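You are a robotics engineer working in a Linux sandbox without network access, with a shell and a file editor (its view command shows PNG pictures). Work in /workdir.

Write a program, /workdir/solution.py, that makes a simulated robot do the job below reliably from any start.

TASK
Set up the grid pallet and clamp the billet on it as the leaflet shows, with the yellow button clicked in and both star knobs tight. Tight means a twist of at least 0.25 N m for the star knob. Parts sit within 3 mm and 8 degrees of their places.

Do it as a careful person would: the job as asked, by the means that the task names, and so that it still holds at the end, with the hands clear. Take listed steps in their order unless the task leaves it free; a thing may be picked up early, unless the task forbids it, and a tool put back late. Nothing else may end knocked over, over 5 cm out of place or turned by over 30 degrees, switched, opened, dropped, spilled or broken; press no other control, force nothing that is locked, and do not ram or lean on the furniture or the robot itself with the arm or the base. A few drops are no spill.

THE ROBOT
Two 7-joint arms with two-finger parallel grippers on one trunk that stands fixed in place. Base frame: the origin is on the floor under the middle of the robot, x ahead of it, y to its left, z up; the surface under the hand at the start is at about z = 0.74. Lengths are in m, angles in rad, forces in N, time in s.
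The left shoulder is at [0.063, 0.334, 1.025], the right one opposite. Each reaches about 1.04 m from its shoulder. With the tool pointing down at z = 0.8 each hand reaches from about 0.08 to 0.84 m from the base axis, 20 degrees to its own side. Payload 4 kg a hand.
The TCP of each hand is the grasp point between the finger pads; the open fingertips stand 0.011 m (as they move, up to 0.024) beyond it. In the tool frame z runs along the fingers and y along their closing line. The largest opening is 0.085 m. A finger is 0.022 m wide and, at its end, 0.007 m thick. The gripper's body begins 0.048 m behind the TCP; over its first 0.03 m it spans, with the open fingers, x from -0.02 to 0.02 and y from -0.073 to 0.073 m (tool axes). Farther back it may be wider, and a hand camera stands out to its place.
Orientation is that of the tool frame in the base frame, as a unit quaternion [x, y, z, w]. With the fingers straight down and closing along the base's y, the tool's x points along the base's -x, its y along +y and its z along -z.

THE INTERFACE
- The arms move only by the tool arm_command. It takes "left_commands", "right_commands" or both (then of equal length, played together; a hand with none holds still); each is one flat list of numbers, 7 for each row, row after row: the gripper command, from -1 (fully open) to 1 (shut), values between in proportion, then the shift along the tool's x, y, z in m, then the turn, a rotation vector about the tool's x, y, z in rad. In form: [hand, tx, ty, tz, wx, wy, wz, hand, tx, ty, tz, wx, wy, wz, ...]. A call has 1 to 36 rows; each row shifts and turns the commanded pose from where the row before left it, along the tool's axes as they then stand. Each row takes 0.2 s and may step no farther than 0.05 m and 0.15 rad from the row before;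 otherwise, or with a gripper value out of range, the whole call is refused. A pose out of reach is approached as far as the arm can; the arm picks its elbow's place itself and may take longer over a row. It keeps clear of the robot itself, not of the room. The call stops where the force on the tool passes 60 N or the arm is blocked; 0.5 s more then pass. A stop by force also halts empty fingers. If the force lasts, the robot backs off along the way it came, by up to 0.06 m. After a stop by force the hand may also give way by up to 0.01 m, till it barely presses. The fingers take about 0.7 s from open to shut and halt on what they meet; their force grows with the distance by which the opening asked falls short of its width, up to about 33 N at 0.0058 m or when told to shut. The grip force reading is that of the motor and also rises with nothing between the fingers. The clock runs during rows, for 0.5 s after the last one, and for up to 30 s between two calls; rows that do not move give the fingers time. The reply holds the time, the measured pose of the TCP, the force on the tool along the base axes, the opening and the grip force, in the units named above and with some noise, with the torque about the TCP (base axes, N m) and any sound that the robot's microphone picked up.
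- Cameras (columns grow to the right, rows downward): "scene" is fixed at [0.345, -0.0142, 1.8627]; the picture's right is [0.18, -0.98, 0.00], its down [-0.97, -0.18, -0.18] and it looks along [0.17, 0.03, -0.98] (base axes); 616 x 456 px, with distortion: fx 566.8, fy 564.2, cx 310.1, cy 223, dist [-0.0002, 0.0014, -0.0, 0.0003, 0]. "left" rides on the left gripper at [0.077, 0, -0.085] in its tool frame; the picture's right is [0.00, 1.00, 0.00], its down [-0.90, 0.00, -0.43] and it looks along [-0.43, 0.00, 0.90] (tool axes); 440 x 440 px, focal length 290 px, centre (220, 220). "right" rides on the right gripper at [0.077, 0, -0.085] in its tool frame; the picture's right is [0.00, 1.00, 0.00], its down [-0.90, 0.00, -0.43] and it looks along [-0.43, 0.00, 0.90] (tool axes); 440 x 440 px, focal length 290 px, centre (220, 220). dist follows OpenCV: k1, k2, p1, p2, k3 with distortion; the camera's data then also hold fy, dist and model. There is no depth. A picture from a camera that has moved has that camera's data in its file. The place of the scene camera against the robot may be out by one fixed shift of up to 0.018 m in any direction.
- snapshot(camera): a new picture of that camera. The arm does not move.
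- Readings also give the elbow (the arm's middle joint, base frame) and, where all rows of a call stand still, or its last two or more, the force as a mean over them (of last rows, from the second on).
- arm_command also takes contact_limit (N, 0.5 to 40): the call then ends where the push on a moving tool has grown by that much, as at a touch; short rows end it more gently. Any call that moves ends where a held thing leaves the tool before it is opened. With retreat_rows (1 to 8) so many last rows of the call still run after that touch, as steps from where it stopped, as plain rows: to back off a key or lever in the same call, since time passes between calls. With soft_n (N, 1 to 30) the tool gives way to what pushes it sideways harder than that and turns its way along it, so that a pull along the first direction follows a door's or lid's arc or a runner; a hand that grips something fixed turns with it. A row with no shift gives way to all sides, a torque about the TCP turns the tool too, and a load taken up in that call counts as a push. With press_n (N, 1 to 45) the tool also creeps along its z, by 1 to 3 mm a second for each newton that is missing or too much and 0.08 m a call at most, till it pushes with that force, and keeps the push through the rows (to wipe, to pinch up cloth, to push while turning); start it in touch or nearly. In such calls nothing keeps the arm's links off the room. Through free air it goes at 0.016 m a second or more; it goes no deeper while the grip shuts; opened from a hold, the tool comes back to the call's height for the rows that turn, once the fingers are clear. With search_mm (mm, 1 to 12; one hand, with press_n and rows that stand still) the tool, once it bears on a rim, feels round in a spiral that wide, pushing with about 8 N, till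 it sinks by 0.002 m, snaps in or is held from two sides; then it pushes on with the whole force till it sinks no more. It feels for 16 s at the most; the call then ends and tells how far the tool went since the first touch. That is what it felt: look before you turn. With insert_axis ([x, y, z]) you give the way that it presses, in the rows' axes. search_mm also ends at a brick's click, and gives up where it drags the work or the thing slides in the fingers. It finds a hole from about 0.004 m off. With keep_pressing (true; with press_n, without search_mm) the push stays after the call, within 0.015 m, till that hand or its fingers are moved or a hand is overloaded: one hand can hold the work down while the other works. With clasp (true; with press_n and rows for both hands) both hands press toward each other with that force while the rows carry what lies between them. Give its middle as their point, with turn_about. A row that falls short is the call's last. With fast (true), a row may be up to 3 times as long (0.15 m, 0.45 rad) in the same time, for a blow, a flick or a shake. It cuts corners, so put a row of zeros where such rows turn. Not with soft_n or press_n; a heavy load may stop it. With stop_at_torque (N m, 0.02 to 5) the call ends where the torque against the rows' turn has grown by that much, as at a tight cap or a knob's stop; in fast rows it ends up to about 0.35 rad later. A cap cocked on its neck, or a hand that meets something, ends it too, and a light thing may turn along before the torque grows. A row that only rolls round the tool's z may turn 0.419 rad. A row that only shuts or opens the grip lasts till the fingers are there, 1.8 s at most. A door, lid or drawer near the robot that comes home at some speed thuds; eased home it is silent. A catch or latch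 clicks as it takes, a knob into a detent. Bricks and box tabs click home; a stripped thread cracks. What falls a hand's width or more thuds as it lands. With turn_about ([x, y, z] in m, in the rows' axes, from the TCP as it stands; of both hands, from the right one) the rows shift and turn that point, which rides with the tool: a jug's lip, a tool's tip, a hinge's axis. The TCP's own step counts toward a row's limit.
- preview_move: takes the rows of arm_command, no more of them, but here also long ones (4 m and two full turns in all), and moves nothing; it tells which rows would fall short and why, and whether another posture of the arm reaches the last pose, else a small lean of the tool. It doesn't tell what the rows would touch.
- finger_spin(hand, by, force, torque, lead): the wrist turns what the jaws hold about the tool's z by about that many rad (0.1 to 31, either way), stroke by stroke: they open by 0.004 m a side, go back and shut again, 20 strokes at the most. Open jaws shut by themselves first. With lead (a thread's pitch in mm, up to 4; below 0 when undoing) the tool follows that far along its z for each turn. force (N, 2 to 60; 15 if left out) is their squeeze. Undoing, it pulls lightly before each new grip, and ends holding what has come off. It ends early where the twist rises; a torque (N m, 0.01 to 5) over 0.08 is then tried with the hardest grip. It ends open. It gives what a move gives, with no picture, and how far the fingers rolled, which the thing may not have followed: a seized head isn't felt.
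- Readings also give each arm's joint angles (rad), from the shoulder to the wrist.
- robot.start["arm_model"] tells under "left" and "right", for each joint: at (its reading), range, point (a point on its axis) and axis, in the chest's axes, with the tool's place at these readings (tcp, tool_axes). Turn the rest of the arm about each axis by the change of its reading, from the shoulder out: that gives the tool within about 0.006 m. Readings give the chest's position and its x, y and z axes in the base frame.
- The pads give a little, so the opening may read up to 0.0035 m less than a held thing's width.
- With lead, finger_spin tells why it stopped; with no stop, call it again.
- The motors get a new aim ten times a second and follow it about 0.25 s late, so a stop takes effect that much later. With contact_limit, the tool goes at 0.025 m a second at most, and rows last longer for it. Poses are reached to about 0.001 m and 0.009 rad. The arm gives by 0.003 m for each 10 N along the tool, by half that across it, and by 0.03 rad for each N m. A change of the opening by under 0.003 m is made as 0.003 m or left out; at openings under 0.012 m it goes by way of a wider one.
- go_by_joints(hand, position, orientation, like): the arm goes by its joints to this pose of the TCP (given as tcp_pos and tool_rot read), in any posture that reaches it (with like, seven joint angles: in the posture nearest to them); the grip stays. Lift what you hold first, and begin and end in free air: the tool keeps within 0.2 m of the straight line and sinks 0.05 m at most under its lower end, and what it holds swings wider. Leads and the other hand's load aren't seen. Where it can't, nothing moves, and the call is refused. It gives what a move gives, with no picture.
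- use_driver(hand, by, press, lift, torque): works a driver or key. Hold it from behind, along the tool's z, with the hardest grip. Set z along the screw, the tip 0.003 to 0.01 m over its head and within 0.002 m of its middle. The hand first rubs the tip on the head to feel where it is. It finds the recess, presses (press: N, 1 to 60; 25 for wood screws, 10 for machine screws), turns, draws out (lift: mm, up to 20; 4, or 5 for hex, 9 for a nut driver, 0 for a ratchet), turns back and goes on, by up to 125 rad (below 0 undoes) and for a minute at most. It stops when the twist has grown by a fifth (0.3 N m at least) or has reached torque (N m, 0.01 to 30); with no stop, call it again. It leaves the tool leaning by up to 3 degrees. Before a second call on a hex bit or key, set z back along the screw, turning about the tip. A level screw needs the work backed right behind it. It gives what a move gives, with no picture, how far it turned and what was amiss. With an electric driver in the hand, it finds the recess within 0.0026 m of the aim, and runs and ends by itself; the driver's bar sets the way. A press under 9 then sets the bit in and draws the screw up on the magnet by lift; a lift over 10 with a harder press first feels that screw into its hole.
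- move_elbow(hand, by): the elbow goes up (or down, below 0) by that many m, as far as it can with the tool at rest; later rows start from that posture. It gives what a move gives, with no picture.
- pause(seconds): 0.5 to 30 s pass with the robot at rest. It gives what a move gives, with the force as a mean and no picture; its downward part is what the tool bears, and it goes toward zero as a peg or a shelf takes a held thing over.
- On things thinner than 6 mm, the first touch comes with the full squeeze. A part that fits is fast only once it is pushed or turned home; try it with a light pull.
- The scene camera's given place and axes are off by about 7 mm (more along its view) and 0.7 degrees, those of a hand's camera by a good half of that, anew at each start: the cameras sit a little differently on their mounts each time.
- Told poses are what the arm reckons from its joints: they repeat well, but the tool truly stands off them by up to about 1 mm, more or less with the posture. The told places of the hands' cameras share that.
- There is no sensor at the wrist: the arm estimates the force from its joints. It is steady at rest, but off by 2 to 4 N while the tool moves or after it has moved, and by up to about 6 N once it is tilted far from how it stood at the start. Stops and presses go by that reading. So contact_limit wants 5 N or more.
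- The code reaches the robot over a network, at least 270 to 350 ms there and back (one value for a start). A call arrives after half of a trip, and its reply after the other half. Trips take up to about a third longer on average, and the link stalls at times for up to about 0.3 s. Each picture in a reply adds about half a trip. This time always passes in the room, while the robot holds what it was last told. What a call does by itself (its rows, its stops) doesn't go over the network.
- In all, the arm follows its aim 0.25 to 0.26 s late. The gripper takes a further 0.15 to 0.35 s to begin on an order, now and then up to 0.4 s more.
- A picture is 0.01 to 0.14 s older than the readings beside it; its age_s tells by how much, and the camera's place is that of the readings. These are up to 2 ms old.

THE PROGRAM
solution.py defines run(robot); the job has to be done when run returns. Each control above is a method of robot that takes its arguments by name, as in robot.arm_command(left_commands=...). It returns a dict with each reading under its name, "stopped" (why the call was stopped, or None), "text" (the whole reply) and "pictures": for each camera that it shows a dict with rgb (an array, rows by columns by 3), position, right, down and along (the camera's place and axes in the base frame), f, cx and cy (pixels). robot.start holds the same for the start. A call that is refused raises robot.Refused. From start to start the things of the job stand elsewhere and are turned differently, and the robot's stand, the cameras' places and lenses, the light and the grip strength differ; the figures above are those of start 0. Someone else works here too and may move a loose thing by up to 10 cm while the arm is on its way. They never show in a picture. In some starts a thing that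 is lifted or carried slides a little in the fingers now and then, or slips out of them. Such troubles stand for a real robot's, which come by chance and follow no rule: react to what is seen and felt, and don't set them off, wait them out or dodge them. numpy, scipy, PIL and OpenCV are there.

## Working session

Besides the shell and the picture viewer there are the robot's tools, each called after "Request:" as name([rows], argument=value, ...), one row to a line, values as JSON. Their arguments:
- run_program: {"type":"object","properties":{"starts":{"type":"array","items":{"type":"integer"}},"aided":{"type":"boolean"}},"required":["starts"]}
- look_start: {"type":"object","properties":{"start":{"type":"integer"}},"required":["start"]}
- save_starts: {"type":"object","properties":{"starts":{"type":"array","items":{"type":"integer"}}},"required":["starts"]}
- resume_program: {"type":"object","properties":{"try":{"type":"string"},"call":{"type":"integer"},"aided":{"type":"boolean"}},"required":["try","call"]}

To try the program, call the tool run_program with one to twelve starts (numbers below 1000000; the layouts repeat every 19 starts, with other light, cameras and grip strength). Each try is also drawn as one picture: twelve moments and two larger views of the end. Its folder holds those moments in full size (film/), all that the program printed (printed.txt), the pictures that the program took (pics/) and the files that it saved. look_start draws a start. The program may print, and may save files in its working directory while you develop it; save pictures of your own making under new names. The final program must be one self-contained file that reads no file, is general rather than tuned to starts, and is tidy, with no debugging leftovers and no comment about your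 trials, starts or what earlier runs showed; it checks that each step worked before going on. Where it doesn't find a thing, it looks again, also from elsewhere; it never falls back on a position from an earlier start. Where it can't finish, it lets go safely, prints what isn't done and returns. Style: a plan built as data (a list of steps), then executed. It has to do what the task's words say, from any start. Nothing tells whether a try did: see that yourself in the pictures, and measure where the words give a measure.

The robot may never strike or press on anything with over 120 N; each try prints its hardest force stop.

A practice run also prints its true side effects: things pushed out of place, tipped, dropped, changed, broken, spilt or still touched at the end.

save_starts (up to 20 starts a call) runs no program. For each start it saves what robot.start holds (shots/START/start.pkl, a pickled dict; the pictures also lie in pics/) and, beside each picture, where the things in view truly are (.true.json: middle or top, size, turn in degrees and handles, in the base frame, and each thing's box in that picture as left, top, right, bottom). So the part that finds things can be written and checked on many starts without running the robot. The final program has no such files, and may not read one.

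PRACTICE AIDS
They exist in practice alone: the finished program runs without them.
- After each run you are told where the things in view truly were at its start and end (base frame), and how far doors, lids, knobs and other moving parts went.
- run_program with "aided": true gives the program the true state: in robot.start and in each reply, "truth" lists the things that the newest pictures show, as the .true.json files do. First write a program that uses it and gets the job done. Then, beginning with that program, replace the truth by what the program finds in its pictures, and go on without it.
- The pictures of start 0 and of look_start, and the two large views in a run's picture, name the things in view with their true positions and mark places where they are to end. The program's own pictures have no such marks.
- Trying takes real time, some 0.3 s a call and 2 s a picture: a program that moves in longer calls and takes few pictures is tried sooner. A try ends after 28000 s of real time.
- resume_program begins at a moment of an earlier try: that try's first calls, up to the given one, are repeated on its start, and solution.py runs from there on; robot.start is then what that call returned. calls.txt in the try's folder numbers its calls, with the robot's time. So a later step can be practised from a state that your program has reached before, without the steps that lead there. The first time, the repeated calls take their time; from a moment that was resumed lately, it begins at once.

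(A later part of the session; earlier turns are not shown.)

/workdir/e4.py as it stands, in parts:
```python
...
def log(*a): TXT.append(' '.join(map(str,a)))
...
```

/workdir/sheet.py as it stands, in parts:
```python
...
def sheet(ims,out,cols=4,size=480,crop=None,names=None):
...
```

```bash
cd /workdir; cat kin.py cal0.py sheet.py; cat solution.py
```

```text
SHOULDER={'left':np.array([0.06,0.33,1.0247]),'right':np.array([0.06,-0.33,1.0247])}
SIGNS={'left':np.array([-1,1,1,1,1,1,1.]),'right':np.array([1,1,-1,1,-1,1,-1.])}
L1,L2,L3=0.4208,0.3143,0.3095
def rz(a):
    a=np.asarray(a,float); c,s,o,i=np.cos(a),np.sin(a),np.zeros_like(a),np.ones_like(a)
    return np.stack([c,-s,o,s,c,o,o,o,i],-1).reshape(a.shape+(3,3))
def ry(a):
    a=np.asarray(a,float); c,s,o,i=np.cos(a),np.sin(a),np.zeros_like(a),np.ones_like(a)
    return np.stack([c,o,s,o,i,o,-s,o,c],-1).reshape(a.shape+(3,3))
def unit(v): return v/np.maximum(np.linalg.norm(v,axis=-1,keepdims=True),1e-12)
def ik(h,p,R,sw,flip=False):
    w=p-L3*R[...,2]-SHOULDER[h]; d=np.linalg.norm(w,axis=-1); n=w/d[...,None]
    a=np.arccos(np.clip((L1**2+d**2-L2**2)/(2*L1*d),-1,1))
    up=unit(np.array([0,0,1.])-n*n[...,2:]); side=np.cross(n,up)
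    sw=np.asarray(sw)[...,None]; e=up*np.cos(sw)+side*np.sin(sw)
    u=n*np.cos(a)[...,None]+e*np.sin(a)[...,None]; ax=np.cross(e,n)
    t4=np.arccos(np.clip((d**2-L1**2-L2**2)/(2*L1*L2),-1,1))+0*u[...,0]
    R3=np.stack([np.cross(ax,u),ax,u],-1)
    s=np.where(R3[...,2,0]<=0,1.,-1.)
    t1=np.arctan2(s*u[...,1],s*u[...,0]); t2=s*np.arccos(u[...,2]); t3=np.arctan2(s*R3[...,2,1],-s*R3[...,2,0])
    return t1,t2,t3,t4,R3
def ikfull(h,p,R,sw,flip=False):
    t1,t2,t3,t4,R3=ik(h,p,R,sw)
    M=rz(t1)@ry(t2)@rz(t3)
    if abs(t3)>2: pass
    W=np.swapaxes(R3@ry(t4),-1,-2)@R*np.array([-1,-1,1.])
    s=-1. if flip else 1.
    t6=s*np.arccos(np.clip(W[...,2,2],-1,1)); t5=np.arctan2(s*W[...,1,2],s*W[...,0,2]); t7=np.arctan2(s*W[...,2,1],-s*W[...,2,0])
    q=np.array([t1,t2,t3,t4,t5,t6,t7])
    if abs(t3)>np.pi/2 or abs(t1)>2.2:
        q[0]-=np.pi*np.sign(t1); q[1]*=-1; q[2]-=np.pi*np.sign(t3)
    return q*SIGNS[h]
def fk(h,q):
    t=q*SIGNS[h]; R=rz(t[0])@ry(t[1])@rz(t[2]); e=SHOULDER[h]+L1*R[:,2]; R=R@ry(t[3]); w=e+L2*R[:,2]
    R=R@rz(t[4])@ry(t[5])@rz(t[6])*np.array([-1,-1,1.]); return w+L3*R[:,2],R,e
def swivel(h,p,R,e):
    n=unit(p-L3*R[:,2]-SHOULDER[h]); up=unit(np.array([0,0,1.])-n*n[2]); e=np.array(e)-SHOULDER[h]
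    return np.arctan2(e@np.cross(n,up),e@up)
from base import *
from scipy.optimize import least_squares
from scipy.ndimage import map_coordinates
from sheet import sheet
def T(R,p): M=np.eye(4); M[:3,:3]=R; M[:3,3]=p; return M
def camT(p): 
    R=np.array([p['right'],p['down'],p['along']]).T; R=Rot.from_matrix(R).as_matrix(); return T(R,p['position'])
def proj(C,p,X):
    x=(X-C[:3,3])@C[:3,:3]; return x[...,:2]/x[...,2:]*p['f']+[p['cx'],p['cy']]
def D(v): return T(Rot.from_rotvec(v[3:6]).as_matrix(),v[:3])
def samp(g,uv): return map_coordinates(g,[uv[...,1],uv[...,0]],order=1,mode='nearest')
L=pickle.load(open('runs/005_start0/log.pkl','rb'))
for l in L[:3]+L[-2:]:
    p,R=l['pose']; print(np.linalg.inv(T(R,p))@camT(l['pic']), l['pic']['f'], l['pic'].keys()); print(l['snap'].keys())
V=L[:7]
H=np.array([[i-3,j-2,0] for i in range(7) for j in range(5) if not(j==2 and i in(1,5))],float)
def holes(x): return (H*x[4])@Rz(x[3]).T+x[:3]
x=np.array([0.5715,0.009,0.76,np.radians(-105),0.03,0,0,0,0,0,0])
ang=np.arange(24)*np.pi/12; U=np.stack([np.cos(ang),np.sin(ang),0*ang],1)
for it,w in enumerate([0.008,0.004,0.002,0.0015,0.0015]):
    obs=[]
    for vi,l in enumerate(V):
        g=l['pic']['rgb'].astype(float).mean(2); C=camT(l['pic'])@D(x[5:11])
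        for hi,h in enumerate(holes(x)):
            c=h.copy()
            if it<2:
                o=np.array([[a,b,0] for a in np.linspace(-w,w,21) for b in np.linspace(-w,w,21)])
                s=(samp(g,proj(C,l['pic'],h+o[:,None]+U*0.0065))-samp(g,proj(C,l['pic'],h+o[:,None]+U*0.004)))
                c=h+o[np.minimum(s,40).mean(1).argmax()]
            r=0.0053+np.linspace(-.002,.002,41)
            uv=proj(C,l['pic'],c+U[:,None]*r[None,:,None])
            if uv.min()<2 or uv.max()>437: continue
            s=samp(g,uv); d=np.diff(s,axis=1)
            lo=s[:,:8].mean(1); hi_=s[:,-8:].mean(1)
            if (hi_-lo).min()<12 or hi_.std()>8: continue
            re=r[-1]-((s-lo[:,None])/(hi_-lo)[:,None]).clip(0,1).sum(1)*1e-4+0.5e-4
            A=np.c_[U[:,:2],np.ones(24)]; q=np.linalg.lstsq(A,re,rcond=None)[0]
            if np.std(A@q-re)>0.0003: continue
            obs.append((vi,hi,proj(C,l['pic'],c+[q[0],q[1],0]),q[2]))
    def res(x,fix):
        x=x.copy()
        if fix: x[4]=0.03
        hh=holes(x); Cs=[camT(l['pic'])@D(x[5:11]) for l in V]
        return np.concatenate([proj(Cs[v],V[v]['pic'],hh[h])-uv for v,h,uv,_ in obs]+[x[5:8]/0.004*0.1])
    x2=least_squares(res,x,args=(0,),loss='soft_l1',x_scale=1e-3).x
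    s=least_squares(res,x,args=(1,),loss='soft_l1',x_scale=1e-3); x=s.x; x[4]=.03
    print(len(obs),np.sqrt(np.mean(s.fun**2)),x*1000,x2[[2,4]]*1000,np.median([o[3] for o in obs]))
R_=s.fun[:-3].reshape(-1,2)
for v in range(7):
    m=np.array([o[0]==v for o in obs]); print(v,m.sum(),R_[m].mean(0),R_[m].std(0))
np.save('cal0.npy',x)
import pickle,sys,numpy as np
from PIL import Image, ImageDraw
def sheet(ims,out,cols=4,size=480,crop=None,names=None):
    rows=(len(ims)+cols-1)//cols
    S=Image.new('RGB',(size*cols,size*rows))
    for i,a in enumerate(ims):
        im=Image.fromarray(a) if isinstance(a,np.ndarray) else a
        if crop: im=im.crop(crop)
        im=im.resize((size,int(size*im.size[1]/im.size[0])),Image.LANCZOS)
        ImageDraw.Draw(im).text((3,3),str(i)+' '+(names[i] if names else ''),fill=(255,255,0))
        S.paste(im,((i%cols)*size,(i//cols)*size))
    S.save(out)
"""Sets up the grid pallet and clamps the billet on it, as the leaflet shows.

The hand cameras find the parts by fitting their shapes to the pictures. Each
step of PLAN is then done by one or more pick-and-place hops, which are checked
for reach and clearance beforehand and by a look afterwards.
"""
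from dataclasses import dataclass, field

import cv2
import numpy as np
from scipy.optimize import least_squares
from scipy.spatial import ConvexHull
from scipy.spatial.transform import Rotation

MM = 0.001
X, Y, Z = np.eye(3)
HANDS = ("left", "right")
TABLE_Z = 0.74


# ---------------------------------------------------------------- geometry

def unit(v):
    return v / np.maximum(np.linalg.norm(v, axis=-1, keepdims=True), 1e-12)


def wrap(angle):
    return (angle + np.pi) % (2 * np.pi) - np.pi


def rot(vector):
    return Rotation.from_rotvec(vector).as_matrix()


def rotvec(matrix):
    return Rotation.from_matrix(matrix).as_rotvec()


def angle_between(a, b):
    return float(np.arccos(np.clip(unit(a) @ unit(b), -1, 1)))


def turn_onto(a, b):
    """The least rotation that takes direction a to direction b."""
    axis = np.cross(a, b)
    if np.linalg.norm(axis) < 1e-9:
        axis = np.cross(a, Y if abs(a[1]) < 0.9 else X)
    return rot(unit(axis) * angle_between(a, b))


def frame(rotation=np.eye(3), position=(0, 0, 0)):
    pose = np.eye(4)
    pose[:3, :3], pose[:3, 3] = rotation, position
    return pose


def flat(x, y, z, yaw=0.0):
    return frame(rot(Z * yaw), (x, y, z))


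def twist(v):
    return frame(rot(v[3:6]), v[:3])


def inv(pose):
    return frame(pose[:3, :3].T, -pose[:3, :3].T @ pose[:3, 3])


def apply(pose, points):
    return points @ pose[:3, :3].T + pose[:3, 3]


def shifted(pose, shift):
    return frame(pose[:3, :3], pose[:3, 3] + shift)


def yaw_of(pose):
    return float(np.arctan2(pose[1, 0], pose[0, 0]))


def tool_rotation(yaw, tilt, roll=0.0):
    """Yaw 0 has the camera on the far side; a positive tilt brings the camera on top."""
    return rot(Z * yaw) @ rot(X * roll) @ rot(-Y * tilt) @ np.diag([1.0, -1.0, -1.0])


def tool_angles(rotation):
    yaw, roll, pitch = Rotation.from_matrix(rotation @ np.diag([1.0, -1.0, -1.0])).as_euler("ZXY")
    return np.array([yaw, -pitch, roll])


# ---------------------------------------------------------------- arms

SHOULDER = {"left": np.array([0.06, 0.33, 1.025]), "right": np.array([0.06, -0.33, 1.025])}
JOINT_SIGNS = {"left": np.array([-1, 1, 1, 1, 1, 1, 1]), "right": np.array([1, 1, -1, 1, -1, 1, -1])}
UPPER_ARM, FOREARM, WRIST_TO_TCP = 0.4208, 0.3143, 0.3095
FULL_OPENING = 0.085
MAX_ROWS = 36


def azimuth(hand, pose):
    wrist = pose[:3, 3] - WRIST_TO_TCP * pose[:3, 2] - SHOULDER[hand]
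    return float(np.arctan2(wrist[1], wrist[0]))


def path_between(hand, start, end, step=0.048, turn=0.14, count=None):
    """Poses along a straight line; the yaw goes round the way that the wrist allows."""
    a, b = tool_angles(start[:3, :3]), tool_angles(end[:3, :3])
    if abs(wrap(b[0] - a[0])) < 0.3:
        b[0] = a[0] + wrap(b[0] - a[0])
    else:
        for angles, pose in ((a, start), (b, end)):
            angles[0] = azimuth(hand, pose) + wrap(angles[0] - azimuth(hand, pose))
    shift = end[:3, 3] - start[:3, 3]
    swing = np.hypot(abs(b[0] - a[0]) + abs(b[2] - a[2]), b[1] - a[1])
    count = count or int(np.ceil(max(np.linalg.norm(shift) / step, swing / turn, 1e-6)))
    return [frame(tool_rotation(*(a + (b - a) * t)), start[:3, 3] + shift * t)
            for t in np.arange(1, count + 1) / count]


def rows_along(start, poses, grip):
    rows = []
    for pose in poses:
        step = inv(start) @ pose
        rows += [grip, *step[:3, 3], *rotvec(step[:3, :3])]
        start = pose
    return [float(value) for value in rows]
import pickle,time
LOG=[]
CAM=np.array([0.077,0,-0.085]); ALONG=np.array([-0.4305,0,0.9026])
class B:
    def __init__(s,r):
        s.r=r; s.last=r.start; s.cmd={h:s.pose(h) for h in HANDS}; s.g={h:-1 for h in HANDS}
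    def pose(s,h): return frame(Rotation.from_quat(s.last[h+'_tool_rot']).as_matrix(),s.last[h+'_tcp_pos'])
    def go(s,T,still=1,paths=None):
        P=paths or {h:path_between(h,s.cmd[h],t) for h,t in T.items()}
        n=max(len(p) for p in P.values())+still
        P={h:p+[p[-1]]*(n-len(p)) for h,p in P.items()}
        for i in range(0,n,36):
            s.last=s.r.arm_command(**{h+'_commands':rows_along(s.cmd[h],p[i:i+36],s.g[h]) for h,p in P.items()})
            for h in P: s.cmd[h]=P[h][i:i+36][-1]
        for h in P:
            e=s.pose(h); log(h,n,np.round((e-s.cmd[h])[:3,3]*1000,1),np.round(rotvec(e[:3,:3]@s.cmd[h][:3,:3].T),3),s.last['stopped'],s.last['time_s'],s.last[h+'_joint angles'])
            if np.linalg.norm((e-s.cmd[h])[:3,3])>0.005 or np.linalg.norm(rotvec(e[:3,:3]@s.cmd[h][:3,:3].T))>0.03: log(s.last['text'].split('\n')[-1]); s.cmd[h]=e
    def shot(s,h,name):
        p=s.r.snapshot(camera=h)['pictures'][h]
        LOG.append(dict(name=name,hand=h,pic=p,pose=s.pose(h),last={k:v for k,v in s.last.items() if k!='pictures'}))
    def look(s,h,pt,yaw,tilt,d,name,roll=0):
        R=tool_rotation(yaw,tilt,roll); s.go({h:frame(R,np.array(pt)-d*(R@ALONG)-R@CAM)}); s.shot(h,name)
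def cam(x,y,z,yaw,tilt): R=tool_rotation(yaw,tilt); return frame(R,np.array([x,y,z])-R@CAM)
def survey(b):
    # first turn the way the wrist allows
    P={}
    for h in HANDS:
        q7=b.last[h+'_joint angles'][6]*JOINT_SIGNS[h][6]
        s=b.cmd[h]; e=cam(0.5,{'left':0.42,'right':-0.08}[h],1.16,0,0.3)
        a=tool_angles(s[:3,:3]); want=azimuth(h,s)-q7; a[0]=want+wrap(a[0]-want); c=tool_angles(e[:3,:3])
        P[h]=[frame(tool_rotation(*(a+(c-a)*t)),s[:3,3]+(e-s)[:3,3]*t) for t in np.arange(1,25)/24]
    b.go(None,paths=P)
    for x,t,yl,yr in [(0.5,0.3,0.42,-0.08),(0.5,0.3,0.22,-0.3),(0.5,0.3,0.02,-0.52),(0.7,0.42,0.02,-0.52),(0.7,0.42,0.22,-0.3),(0.7,0.42,0.42,-0.08)]:
        if LOG: b.go({'left':cam(x,yl,1.16,0,t),'right':cam(x,yr,1.16,0,t)})
        for h in HANDS: b.shot(h,'survey')

import builtins
TXT=[]
def log(*a): TXT.append(' '.join(map(str,a)))
def run(robot):
    t=time.time()
    b=B(robot); truth=robot.start['truth']
    if isinstance(truth,dict): truth=truth['things']
    survey(b)
    park={'left':frame(tool_rotation(0,0),[0.38,0.45,1.07]),'right':frame(tool_rotation(0,0),[0.38,-0.52,1.07])}
    P=np.array([t_['centre'] for t_ in truth if t_['name']=='grid pallet'][0]); P[2]=0.765
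    for h in ('right','left'):
        b.go(park); sg=1 if h=='left' else -1
        az=np.arctan2(*(P-SHOULDER[h])[1::-1])
        for yaw,tilt,d in [(az,0.5,0.27),(az+1.4*sg,0.3,0.27),(az-1.4*sg,0.3,0.27),(az,0.9,0.26)]:
            b.look(h,P,yaw,tilt,d,'pallet')
        if abs(P[0]-0.57)>0.002: continue
        items={'right':[('side jaw',[0.363,-0.151,0.755]),('button',[0.615,-0.18,0.75]),('stop pin',[0.582,-0.419,0.76]),('knob',[0.345,-0.345,0.75])],
               'left':[('strap clamp',[0.567,0.435,0.747]),('rest pad',[0.444,0.309,0.751]),('lying',[0.463,0.16,0.75])]}[h]
        for n,c in items:
            c=np.array(c); az=np.arctan2(*(c-SHOULDER[h])[1::-1])
            for yaw,tilt,d in [(az,0.1,0.15),(az+1.3,-0.55,0.16),(az-1.3,-0.55,0.16)]:
                b.go({h:frame(b.cmd[h][:3,:3],[*b.cmd[h][:2,3],0.87])},still=0)
                b.look(h,c+[0,0,0.005],yaw,tilt,d,n)
        b.go({h:frame(b.cmd[h][:3,:3],[*b.cmd[h][:2,3],1.0])},still=0)
    if abs(P[0]-0.57)<0.002:
        b.go(park); G=np.array([0.5,-0.1,0.93])
        b.go({'right':frame(tool_rotation(0,0),G)})
        b.look('left',G+[0,0,0.05],1.57,-1.0,0.26,'side'); LOG[-1]['other']=b.pose('right')
        for g in (-1,0,0.55):
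            b.g['right']=g; b.go({'right':frame(tool_rotation(-1.57,0),G)},still=6); b.shot('left','front'); LOG[-1]['other']=b.pose('right'); b.shot('right','own')
    pickle.dump(LOG,open('log.pkl','wb')); open('log.txt','w').write('\n'.join(TXT)); print('real',time.time()-t,t)
```

View /workdir/start0/pics/000_scene.png

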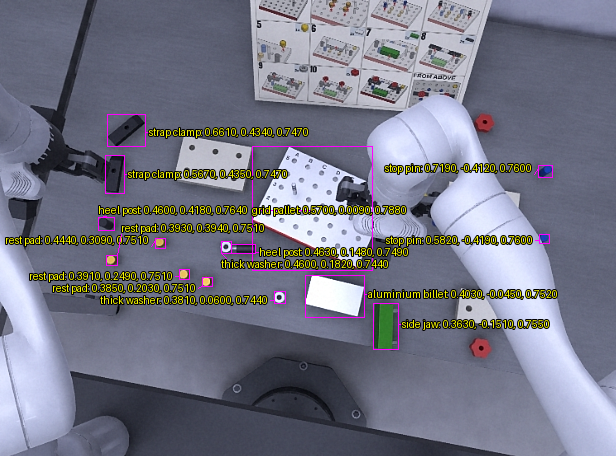

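```bash
cd /workdir; ls v; cat base.py; python3 -c "
import pickle,json
L=pickle.load(open('runs/009_start0/log.pkl','rb'))
print([(i,l['name'],l['hand']) for i,l in enumerate(L)])
d=json.load(open('shots/0/pics/000_scene.true.json')); print(d if isinstance(d,list) else {k:(v if k!='things' else v[:3]) for k,v in d.items()})
"; ls shots/0/pics runs/009_start0 | head -40
```

```text
a.png
b.png
sc0.png
sc12.png
sc18.png
sc6.png
import numpy as np, cv2, pickle
from scipy.spatial.transform import Rotation as Rot
np.set_printoptions(precision=4, suppress=True, linewidth=200)
DOWN = np.diag([-1.0, 1.0, -1.0])
def Rz(a): return Rot.from_rotvec([0,0,a]).as_matrix()
def Ry(a): return Rot.from_rotvec([0,a,0]).as_matrix()
def Rx(a): return Rot.from_rotvec([a,0,0]).as_matrix()
class Bot:
    def __init__(s, robot):
        s.r = robot; s.last = robot.start; s.g = {'left':-1.0,'right':-1.0}; s.n=0
    def pose(s, h):
        return np.array(s.last[h+'_tcp_pos'],float), Rot.from_quat(s.last[h+'_tool_rot']).as_matrix()
    def rows(s, h, p1, R1, g=None, step=0.045, turn=0.14):
        p0,R0 = s.pose(h); g = s.g[h] if g is None else g; s.g[h]=g
        rv = Rot.from_matrix(R0.T@R1).as_rotvec()
        n = int(max(1,np.ceil(np.linalg.norm(p1-p0)/step), np.ceil(np.linalg.norm(rv)/turn)))
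        out=[]; R=R0
        for i in range(n):
            out += [g,*(R.T@(p1-p0)/n),*(rv/n)]
            R = R@Rot.from_rotvec(rv/n).as_matrix()
        return [float(x) for x in out]
    def move(s, h, p, R=None, g=None, step=0.045, still=0, **kw):
        if R is None: R = s.pose(h)[1]
        rows = s.rows(h, np.array(p,float), R, g, step)
        rows += [s.g[h],0,0,0,0,0,0]*still
        s.last = s.r.arm_command(**{h+'_commands':rows}, **kw)
        p1,R1=s.pose(h)
        print(h,'err mm',(p1-p)*1000,'rot',Rot.from_matrix(R1@R.T).as_rotvec(),s.last['stopped'],'F',s.last[h+'_force'],'w',s.last[h+'_width'],'t',s.last['time_s'],list(s.last['pictures']))
        return s.last
    def snap(s,h,name=None):
        r = s.r.snapshot(camera=h)
        return r['pictures'][h]
CAM=np.array([0.077,0,-0.085]); ALONG=np.array([-0.4305,0,0.9026])
LOG=[]
def shot(b,h,name):
    r=b.r.snapshot(camera=h); p=r['pictures'][h]
    LOG.append(dict(name=name,hand=h,pic=p,pose=b.pose(h) if h!='scene' else None,snap={k:v for k,v in r.items() if k!='pictures'},last={k:v for k,v in b.last.items() if k!='pictures'}))
def look(b,h,pt,yaw,pitch,dist,name,roll=0):
    R=Rz(yaw)@Rx(roll)@Ry(pitch)@DOWN
    a=R@np.array([-0.3,0,0.954])
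    b.move(h,np.array(pt)-a*dist-R@CAM,R,still=2); shot(b,h,name)
def dump(): pickle.dump(LOG,open('log.pkl','wb'))
[(0, 'survey', 'left'), (1, 'survey', 'right'), (2, 'survey', 'left'), (3, 'survey', 'right'), (4, 'survey', 'left'), (5, 'survey', 'right'), (6, 'survey', 'left'), (7, 'survey', 'right'), (8, 'survey', 'left'), (9, 'survey', 'right'), (10, 'survey', 'left'), (11, 'survey', 'right'), (12, 'pallet', 'right'), (13, 'pallet', 'right'), (14, 'pallet', 'right'), (15, 'pallet', 'right'), (16, 'side jaw', 'right'), (17, 'side jaw', 'right'), (18, 'side jaw', 'right'), (19, 'button', 'right'), (20, 'button', 'right'), (21, 'button', 'right'), (22, 'stop pin', 'right'), (23, 'stop pin', 'right'), (24, 'stop pin', 'right'), (25, 'knob', 'right'), (26, 'knob', 'right'), (27, 'knob', 'right'), (28, 'pallet', 'left'), (29, 'pallet', 'left'), (30, 'pallet', 'left'), (31, 'pallet', 'left'), (32, 'strap clamp', 'left'), (33, 'strap clamp', 'left'), (34, 'strap clamp', 'left'), (35, 'rest pad', 'left'), (36, 'rest pad', 'left'), (37, 'rest pad', 'left'), (38, 'lying', 'left'), (39, 'lying', 'left'), (40, 'lying', 'left'), (41, 'side', 'left'), (42, 'front', 'left'), (43, 'own', 'right'), (44, 'front', 'left'), (45, 'own', 'right'), (46, 'front', 'left'), (47, 'own', 'right')]
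{'time_s': 0.0, 'things': [{'name': 'grid pallet', 'centre': [0.57, 0.009, 0.788], 'size': [0.224, 0.167, 0.096], 'yaw': -105.0, 'tilt': 0, 'foot_top_z': [0.74, 0.836], 'box': [252, 146, 372, 270]}, {'name': 'rest pad', 'centre': [0.444, 0.309, 0.751], 'size': [0.018, 0.018, 0.023], 'yaw': -152.0, 'tilt': 0, 'foot_top_z': [0.74, 0.763], 'box': [155, 238, 165, 248]}, {'name': 'rest pad', 'centre': [0.385, 0.203, 0.751], 'size': [0.018, 0.018, 0.023], 'yaw': 70.0, 'tilt': 0, 'foot_top_z': [0.74, 0.763], 'box': [202, 277, 212, 286]}]}
runs/009_start0:
calls.txt
film
film.png
log.pkl
log.txt
pics
printed.txt
solution.py

shots/0/pics:
000_left.json
000_left.png
000_left.true.json
000_right.json
000_right.png
000_right.true.json
000_scene.json
000_scene.png
000_scene.true.json
```

```bash
cd /workdir; python3 -c "
import pickle
from sheet import sheet
L=pickle.load(open('runs/009_start0/log.pkl','rb'))
idx=list(range(16,28))
sheet([L[i]['pic']['rgb'] for i in idx],'v/a.png',4,480,crop=(100,100,340,340),names=[str(i)+L[i]['name'] for i in idx])
idx=list(range(35,48))[:12]
sheet([L[i]['pic']['rgb'] for i in idx],'v/b.png',4,440,names=[str(i)+L[i]['name'] for i in idx])
"
```

```text
(no output)
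```

View /workdir/v/a.png

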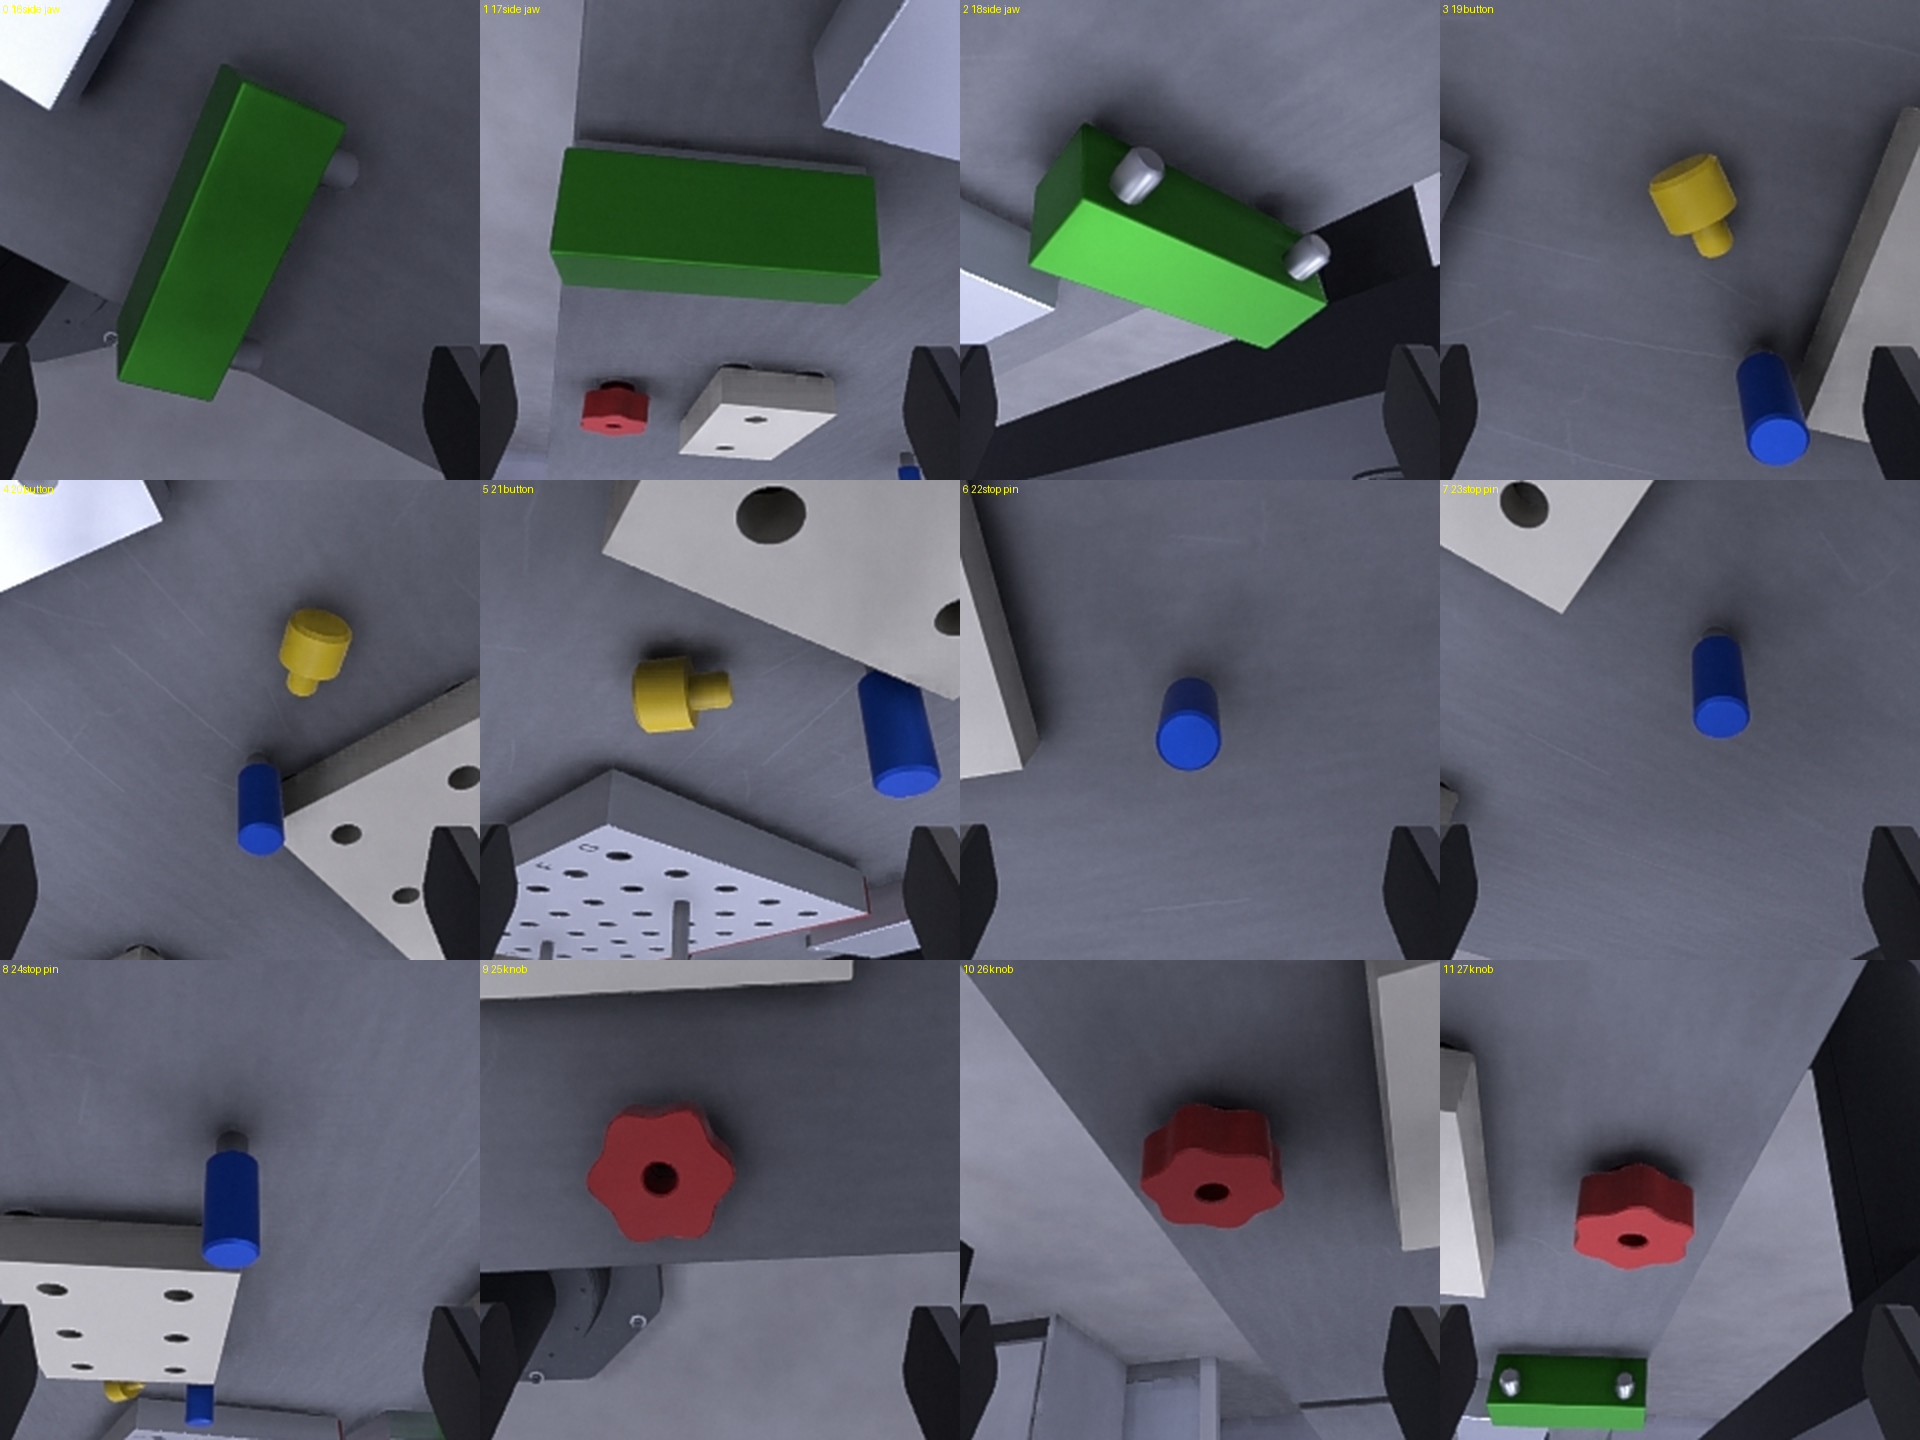

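View /workdir/v/b.png

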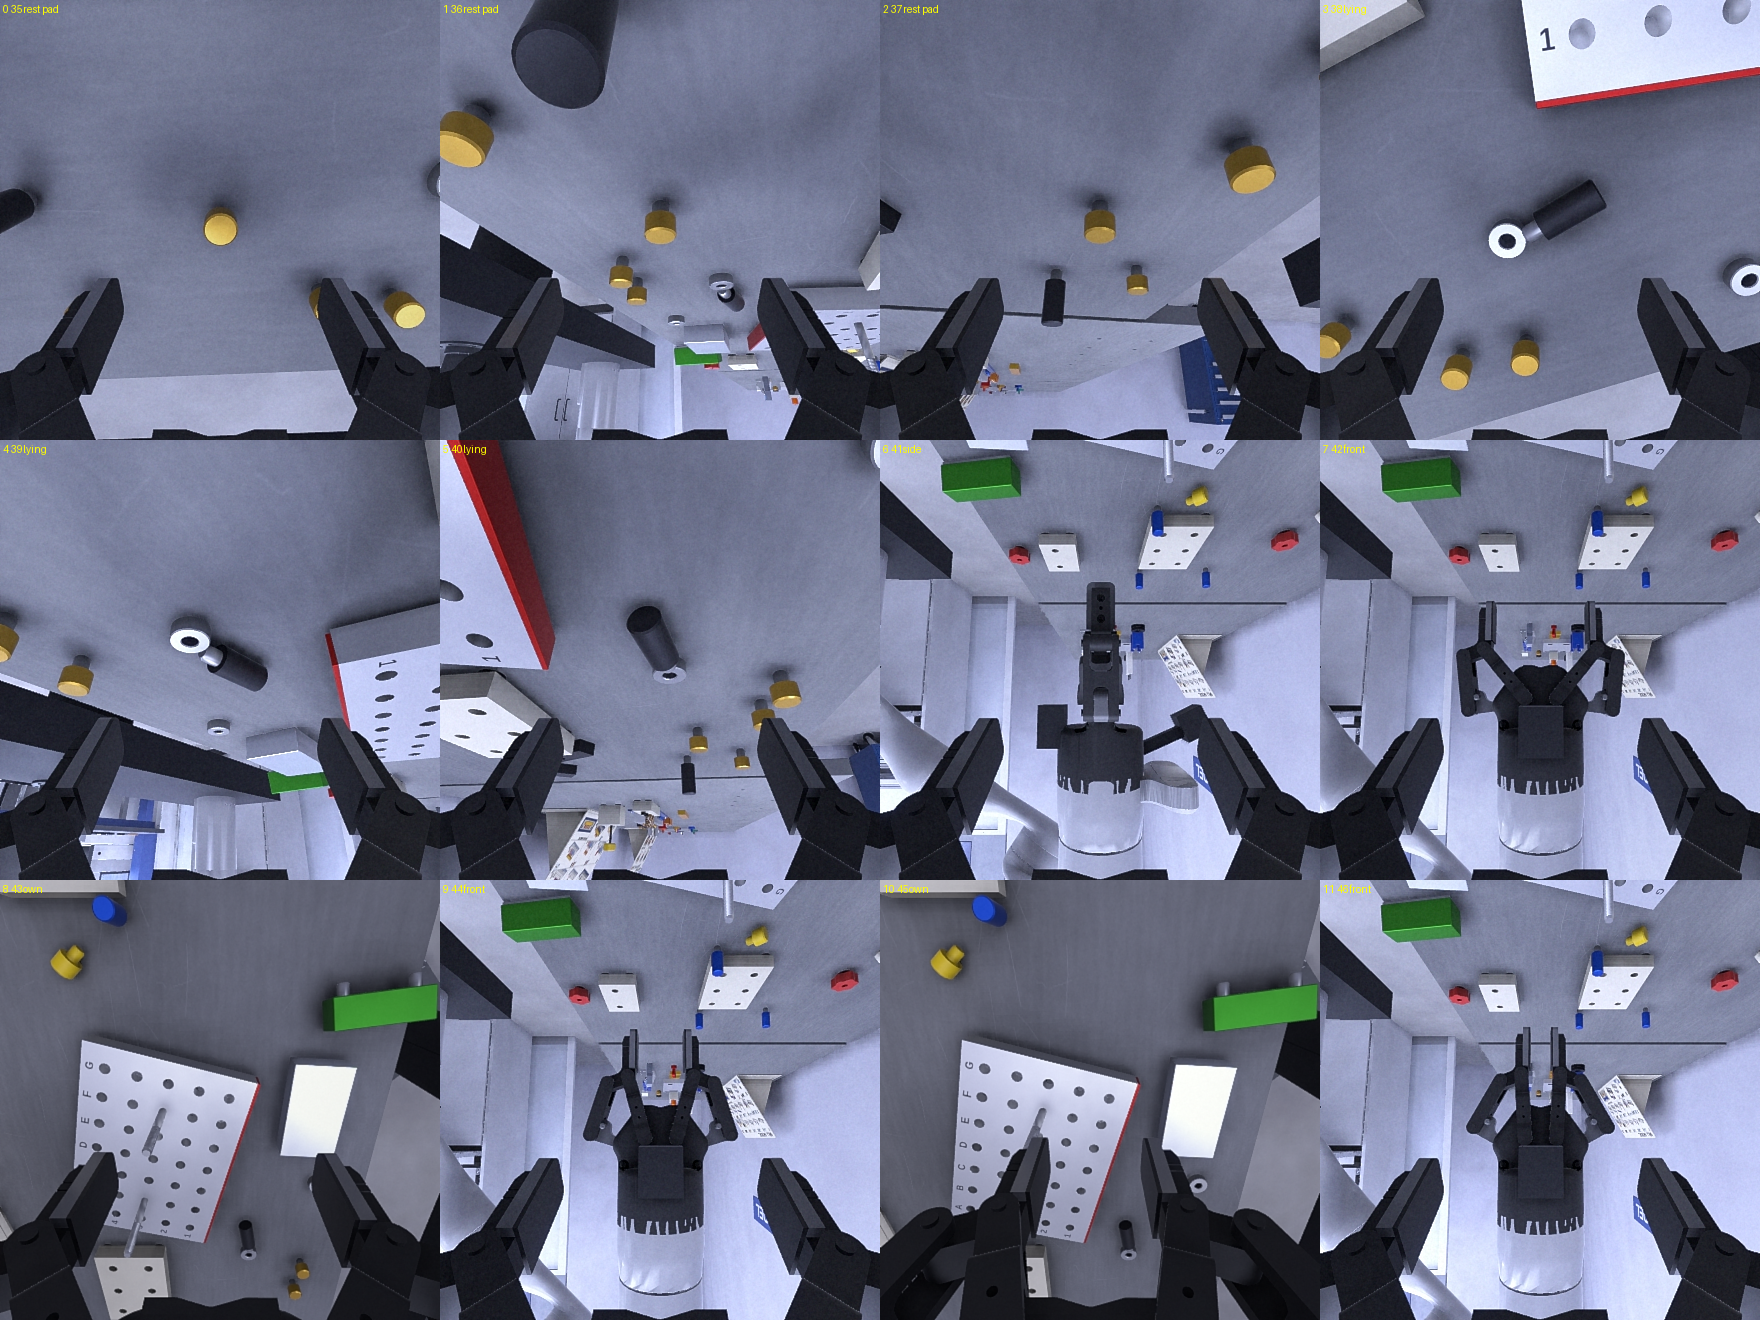

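```bash
cd /workdir; python3 -c "
import pickle
for r in ['005_start0','006_start0']:
    L=pickle.load(open('runs/%s/log.pkl'%r,'rb'))
    print(r,[(i,l['name'],l['hand']) for i,l in enumerate(L)])
"; ls runs/003_start0 runs/004_start0 runs/003_start0/pics runs/004_start0/pics; cat runs/008_start5/log.txt | head -5; python3 -c "
import pickle
for s in range(5,17):
    L=pickle.load(open('/workdir/runs/008_start%d/log.pkl'%s,'rb'))
    print(s,[(l['name'][:6],l['hand'][0]) for i,l in enumerate(L) if l['name'] not in ('survey','pallet')])
"
```

```text
005_start0 [(0, 'pallet', 'right'), (1, 'pallet', 'right'), (2, 'pallet', 'right'), (3, 'pallet', 'right'), (4, 'pallet', 'right'), (5, 'pallet', 'right'), (6, 'pallet', 'right'), (7, 'jaw', 'right'), (8, 'jaw', 'right'), (9, 'jaw', 'right'), (10, 'jaw', 'right'), (11, 'button', 'right'), (12, 'button', 'right'), (13, 'button', 'right'), (14, 'pin', 'right'), (15, 'knob', 'right'), (16, 'knob', 'right'), (17, 'strap', 'left'), (18, 'strap', 'left'), (19, 'post', 'left'), (20, 'pad', 'left'), (21, 'lying', 'left'), (22, 'lying', 'left')]
006_start0 [(0, 'side', 'left'), (1, 'front open', 'left'), (2, 'front 0.0', 'left'), (3, 'own', 'right'), (4, 'front 0.5', 'left'), (5, 'own', 'right'), (6, 'front 1.0', 'left'), (7, 'own', 'right')]
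runs/003_start0:
calls.txt
film
film.png
pics
printed.txt
solution.py

runs/003_start0/pics:
000_left.json
000_left.png
000_right.json
000_right.png
000_scene.json
000_scene.png
002_scene.json
002_scene.png
004_right.json
004_right.png
007_right.json
007_right.png
009_right.json
009_right.png
011_right.json
011_right.png
014_right.json
014_right.png
016_right.json
016_right.png
019_right.json
019_right.png

runs/004_start0:
calls.txt
film
film.png
pics
printed.txt
solution.py

runs/004_start0/pics:
000_left.json
000_left.png
000_right.json
000_right.png
000_scene.json
000_scene.png
004_right.json
004_right.png
006_right.json
006_right.png
009_right.json
009_right.png
011_right.json
011_right.png
014_right.json
014_right.png
016_right.json
016_right.png
018_right.json
018_right.png
021_right.json
021_right.png
023_right.json
023_right.png
026_right.json
026_right.png
028_right.json
028_right.png
030_right.json
030_right.png
left 25 [-0.3 -0.4  0.4] [ 0.004 -0.     0.002] None 5.7 [-0.48, 0.045, -0.208, 1.747, -0.014, 1.251, 0.274]
right 25 [-0.1 -0.4 -0.4] [0.002 0.004 0.002] None 5.7 [0.56, 0.223, -0.141, 1.543, 0.096, 1.304, -0.717]
left 6 [ 0.2 -0.6  0.2] [0.    0.002 0.   ] None 9.0 [-0.11, 0.079, -0.483, 1.721, 0.077, 1.26, -0.391]
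right 6 [-0.3 -0.1 -0.5] [-0.    -0.     0.002] None 9.0 [0.175, 0.01, 0.084, 1.785, 0.007, 1.244, -0.089]
left 6 [-0.3 -0.4  0.1] [0.    0.002 0.   ] None 12.3 [0.361, 0.377, -0.625, 1.4, 0.304, 1.381, -0.997]
5 [('stop p', 'r'), ('alumin', 'r'), ('side j', 'r'), ('side j', 'r'), ('rest p', 'l'), ('heel p', 'l'), ('heel p', 'l'), ('heel p', 'l'), ('strap ', 'l'), ('thick ', 'l')]
6 [('stop p', 'r'), ('alumin', 'r'), ('side j', 'r'), ('side j', 'r'), ('rest p', 'l'), ('rest p', 'l'), ('rest p', 'l'), ('heel p', 'l'), ('strap ', 'l'), ('thick ', 'l')]
7 [('stop p', 'r'), ('alumin', 'r'), ('side j', 'r'), ('side j', 'r'), ('rest p', 'l'), ('heel p', 'l'), ('strap ', 'l'), ('thick ', 'l')]
8 [('stop p', 'r'), ('alumin', 'r'), ('side j', 'r'), ('side j', 'r'), ('rest p', 'l'), ('heel p', 'l'), ('strap ', 'l'), ('thick ', 'l')]
9 [('stop p', 'r'), ('alumin', 'r'), ('side j', 'r'), ('side j', 'r'), ('rest p', 'l'), ('heel p', 'l'), ('strap ', 'l'), ('thick ', 'l')]
10 [('stop p', 'r'), ('alumin', 'r'), ('side j', 'r'), ('side j', 'r'), ('rest p', 'l'), ('heel p', 'l'), ('strap ', 'l'), ('thick ', 'l')]
11 [('stop p', 'r'), ('alumin', 'r'), ('side j', 'r'), ('side j', 'r'), ('rest p', 'l'), ('rest p', 'l'), ('rest p', 'l'), ('heel p', 'l'), ('heel p', 'l'), ('heel p', 'l'), ('strap ', 'l'), ('thick ', 'l')]
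12 [('stop p', 'r'), ('alumin', 'r'), ('side j', 'r'), ('side j', 'r'), ('rest p', 'l'), ('heel p', 'l'), ('strap ', 'l'), ('thick ', 'l')]
13 [('stop p', 'r'), ('alumin', 'r'), ('side j', 'r'), ('side j', 'r'), ('rest p', 'l'), ('heel p', 'l'), ('strap ', 'l'), ('thick ', 'l')]
14 [('stop p', 'r'), ('alumin', 'r'), ('side j', 'r'), ('side j', 'r'), ('rest p', 'l'), ('heel p', 'l'), ('strap ', 'l'), ('thick ', 'l')]
15 [('stop p', 'r'), ('alumin', 'r'), ('side j', 'r'), ('side j', 'r'), ('rest p', 'l'), ('heel p', 'l'), ('strap ', 'l'), ('thick ', 'l')]
16 [('stop p', 'r'), ('alumin', 'r'), ('side j', 'r'), ('side j', 'r'), ('rest p', 'l'), ('heel p', 'l'), ('strap ', 'l'), ('thick ', 'l')]
```

```bash
cd /workdir; python3 -c "
import glob
from PIL import Image
import numpy as np
from sheet import sheet
f=sorted(glob.glob('runs/004_start0/pics/*_right.png'))[1:]
sheet([Image.open(x).convert('RGB') for x in f],'v/a.png',4,480,names=f)
"
```

```text
(no output)
```

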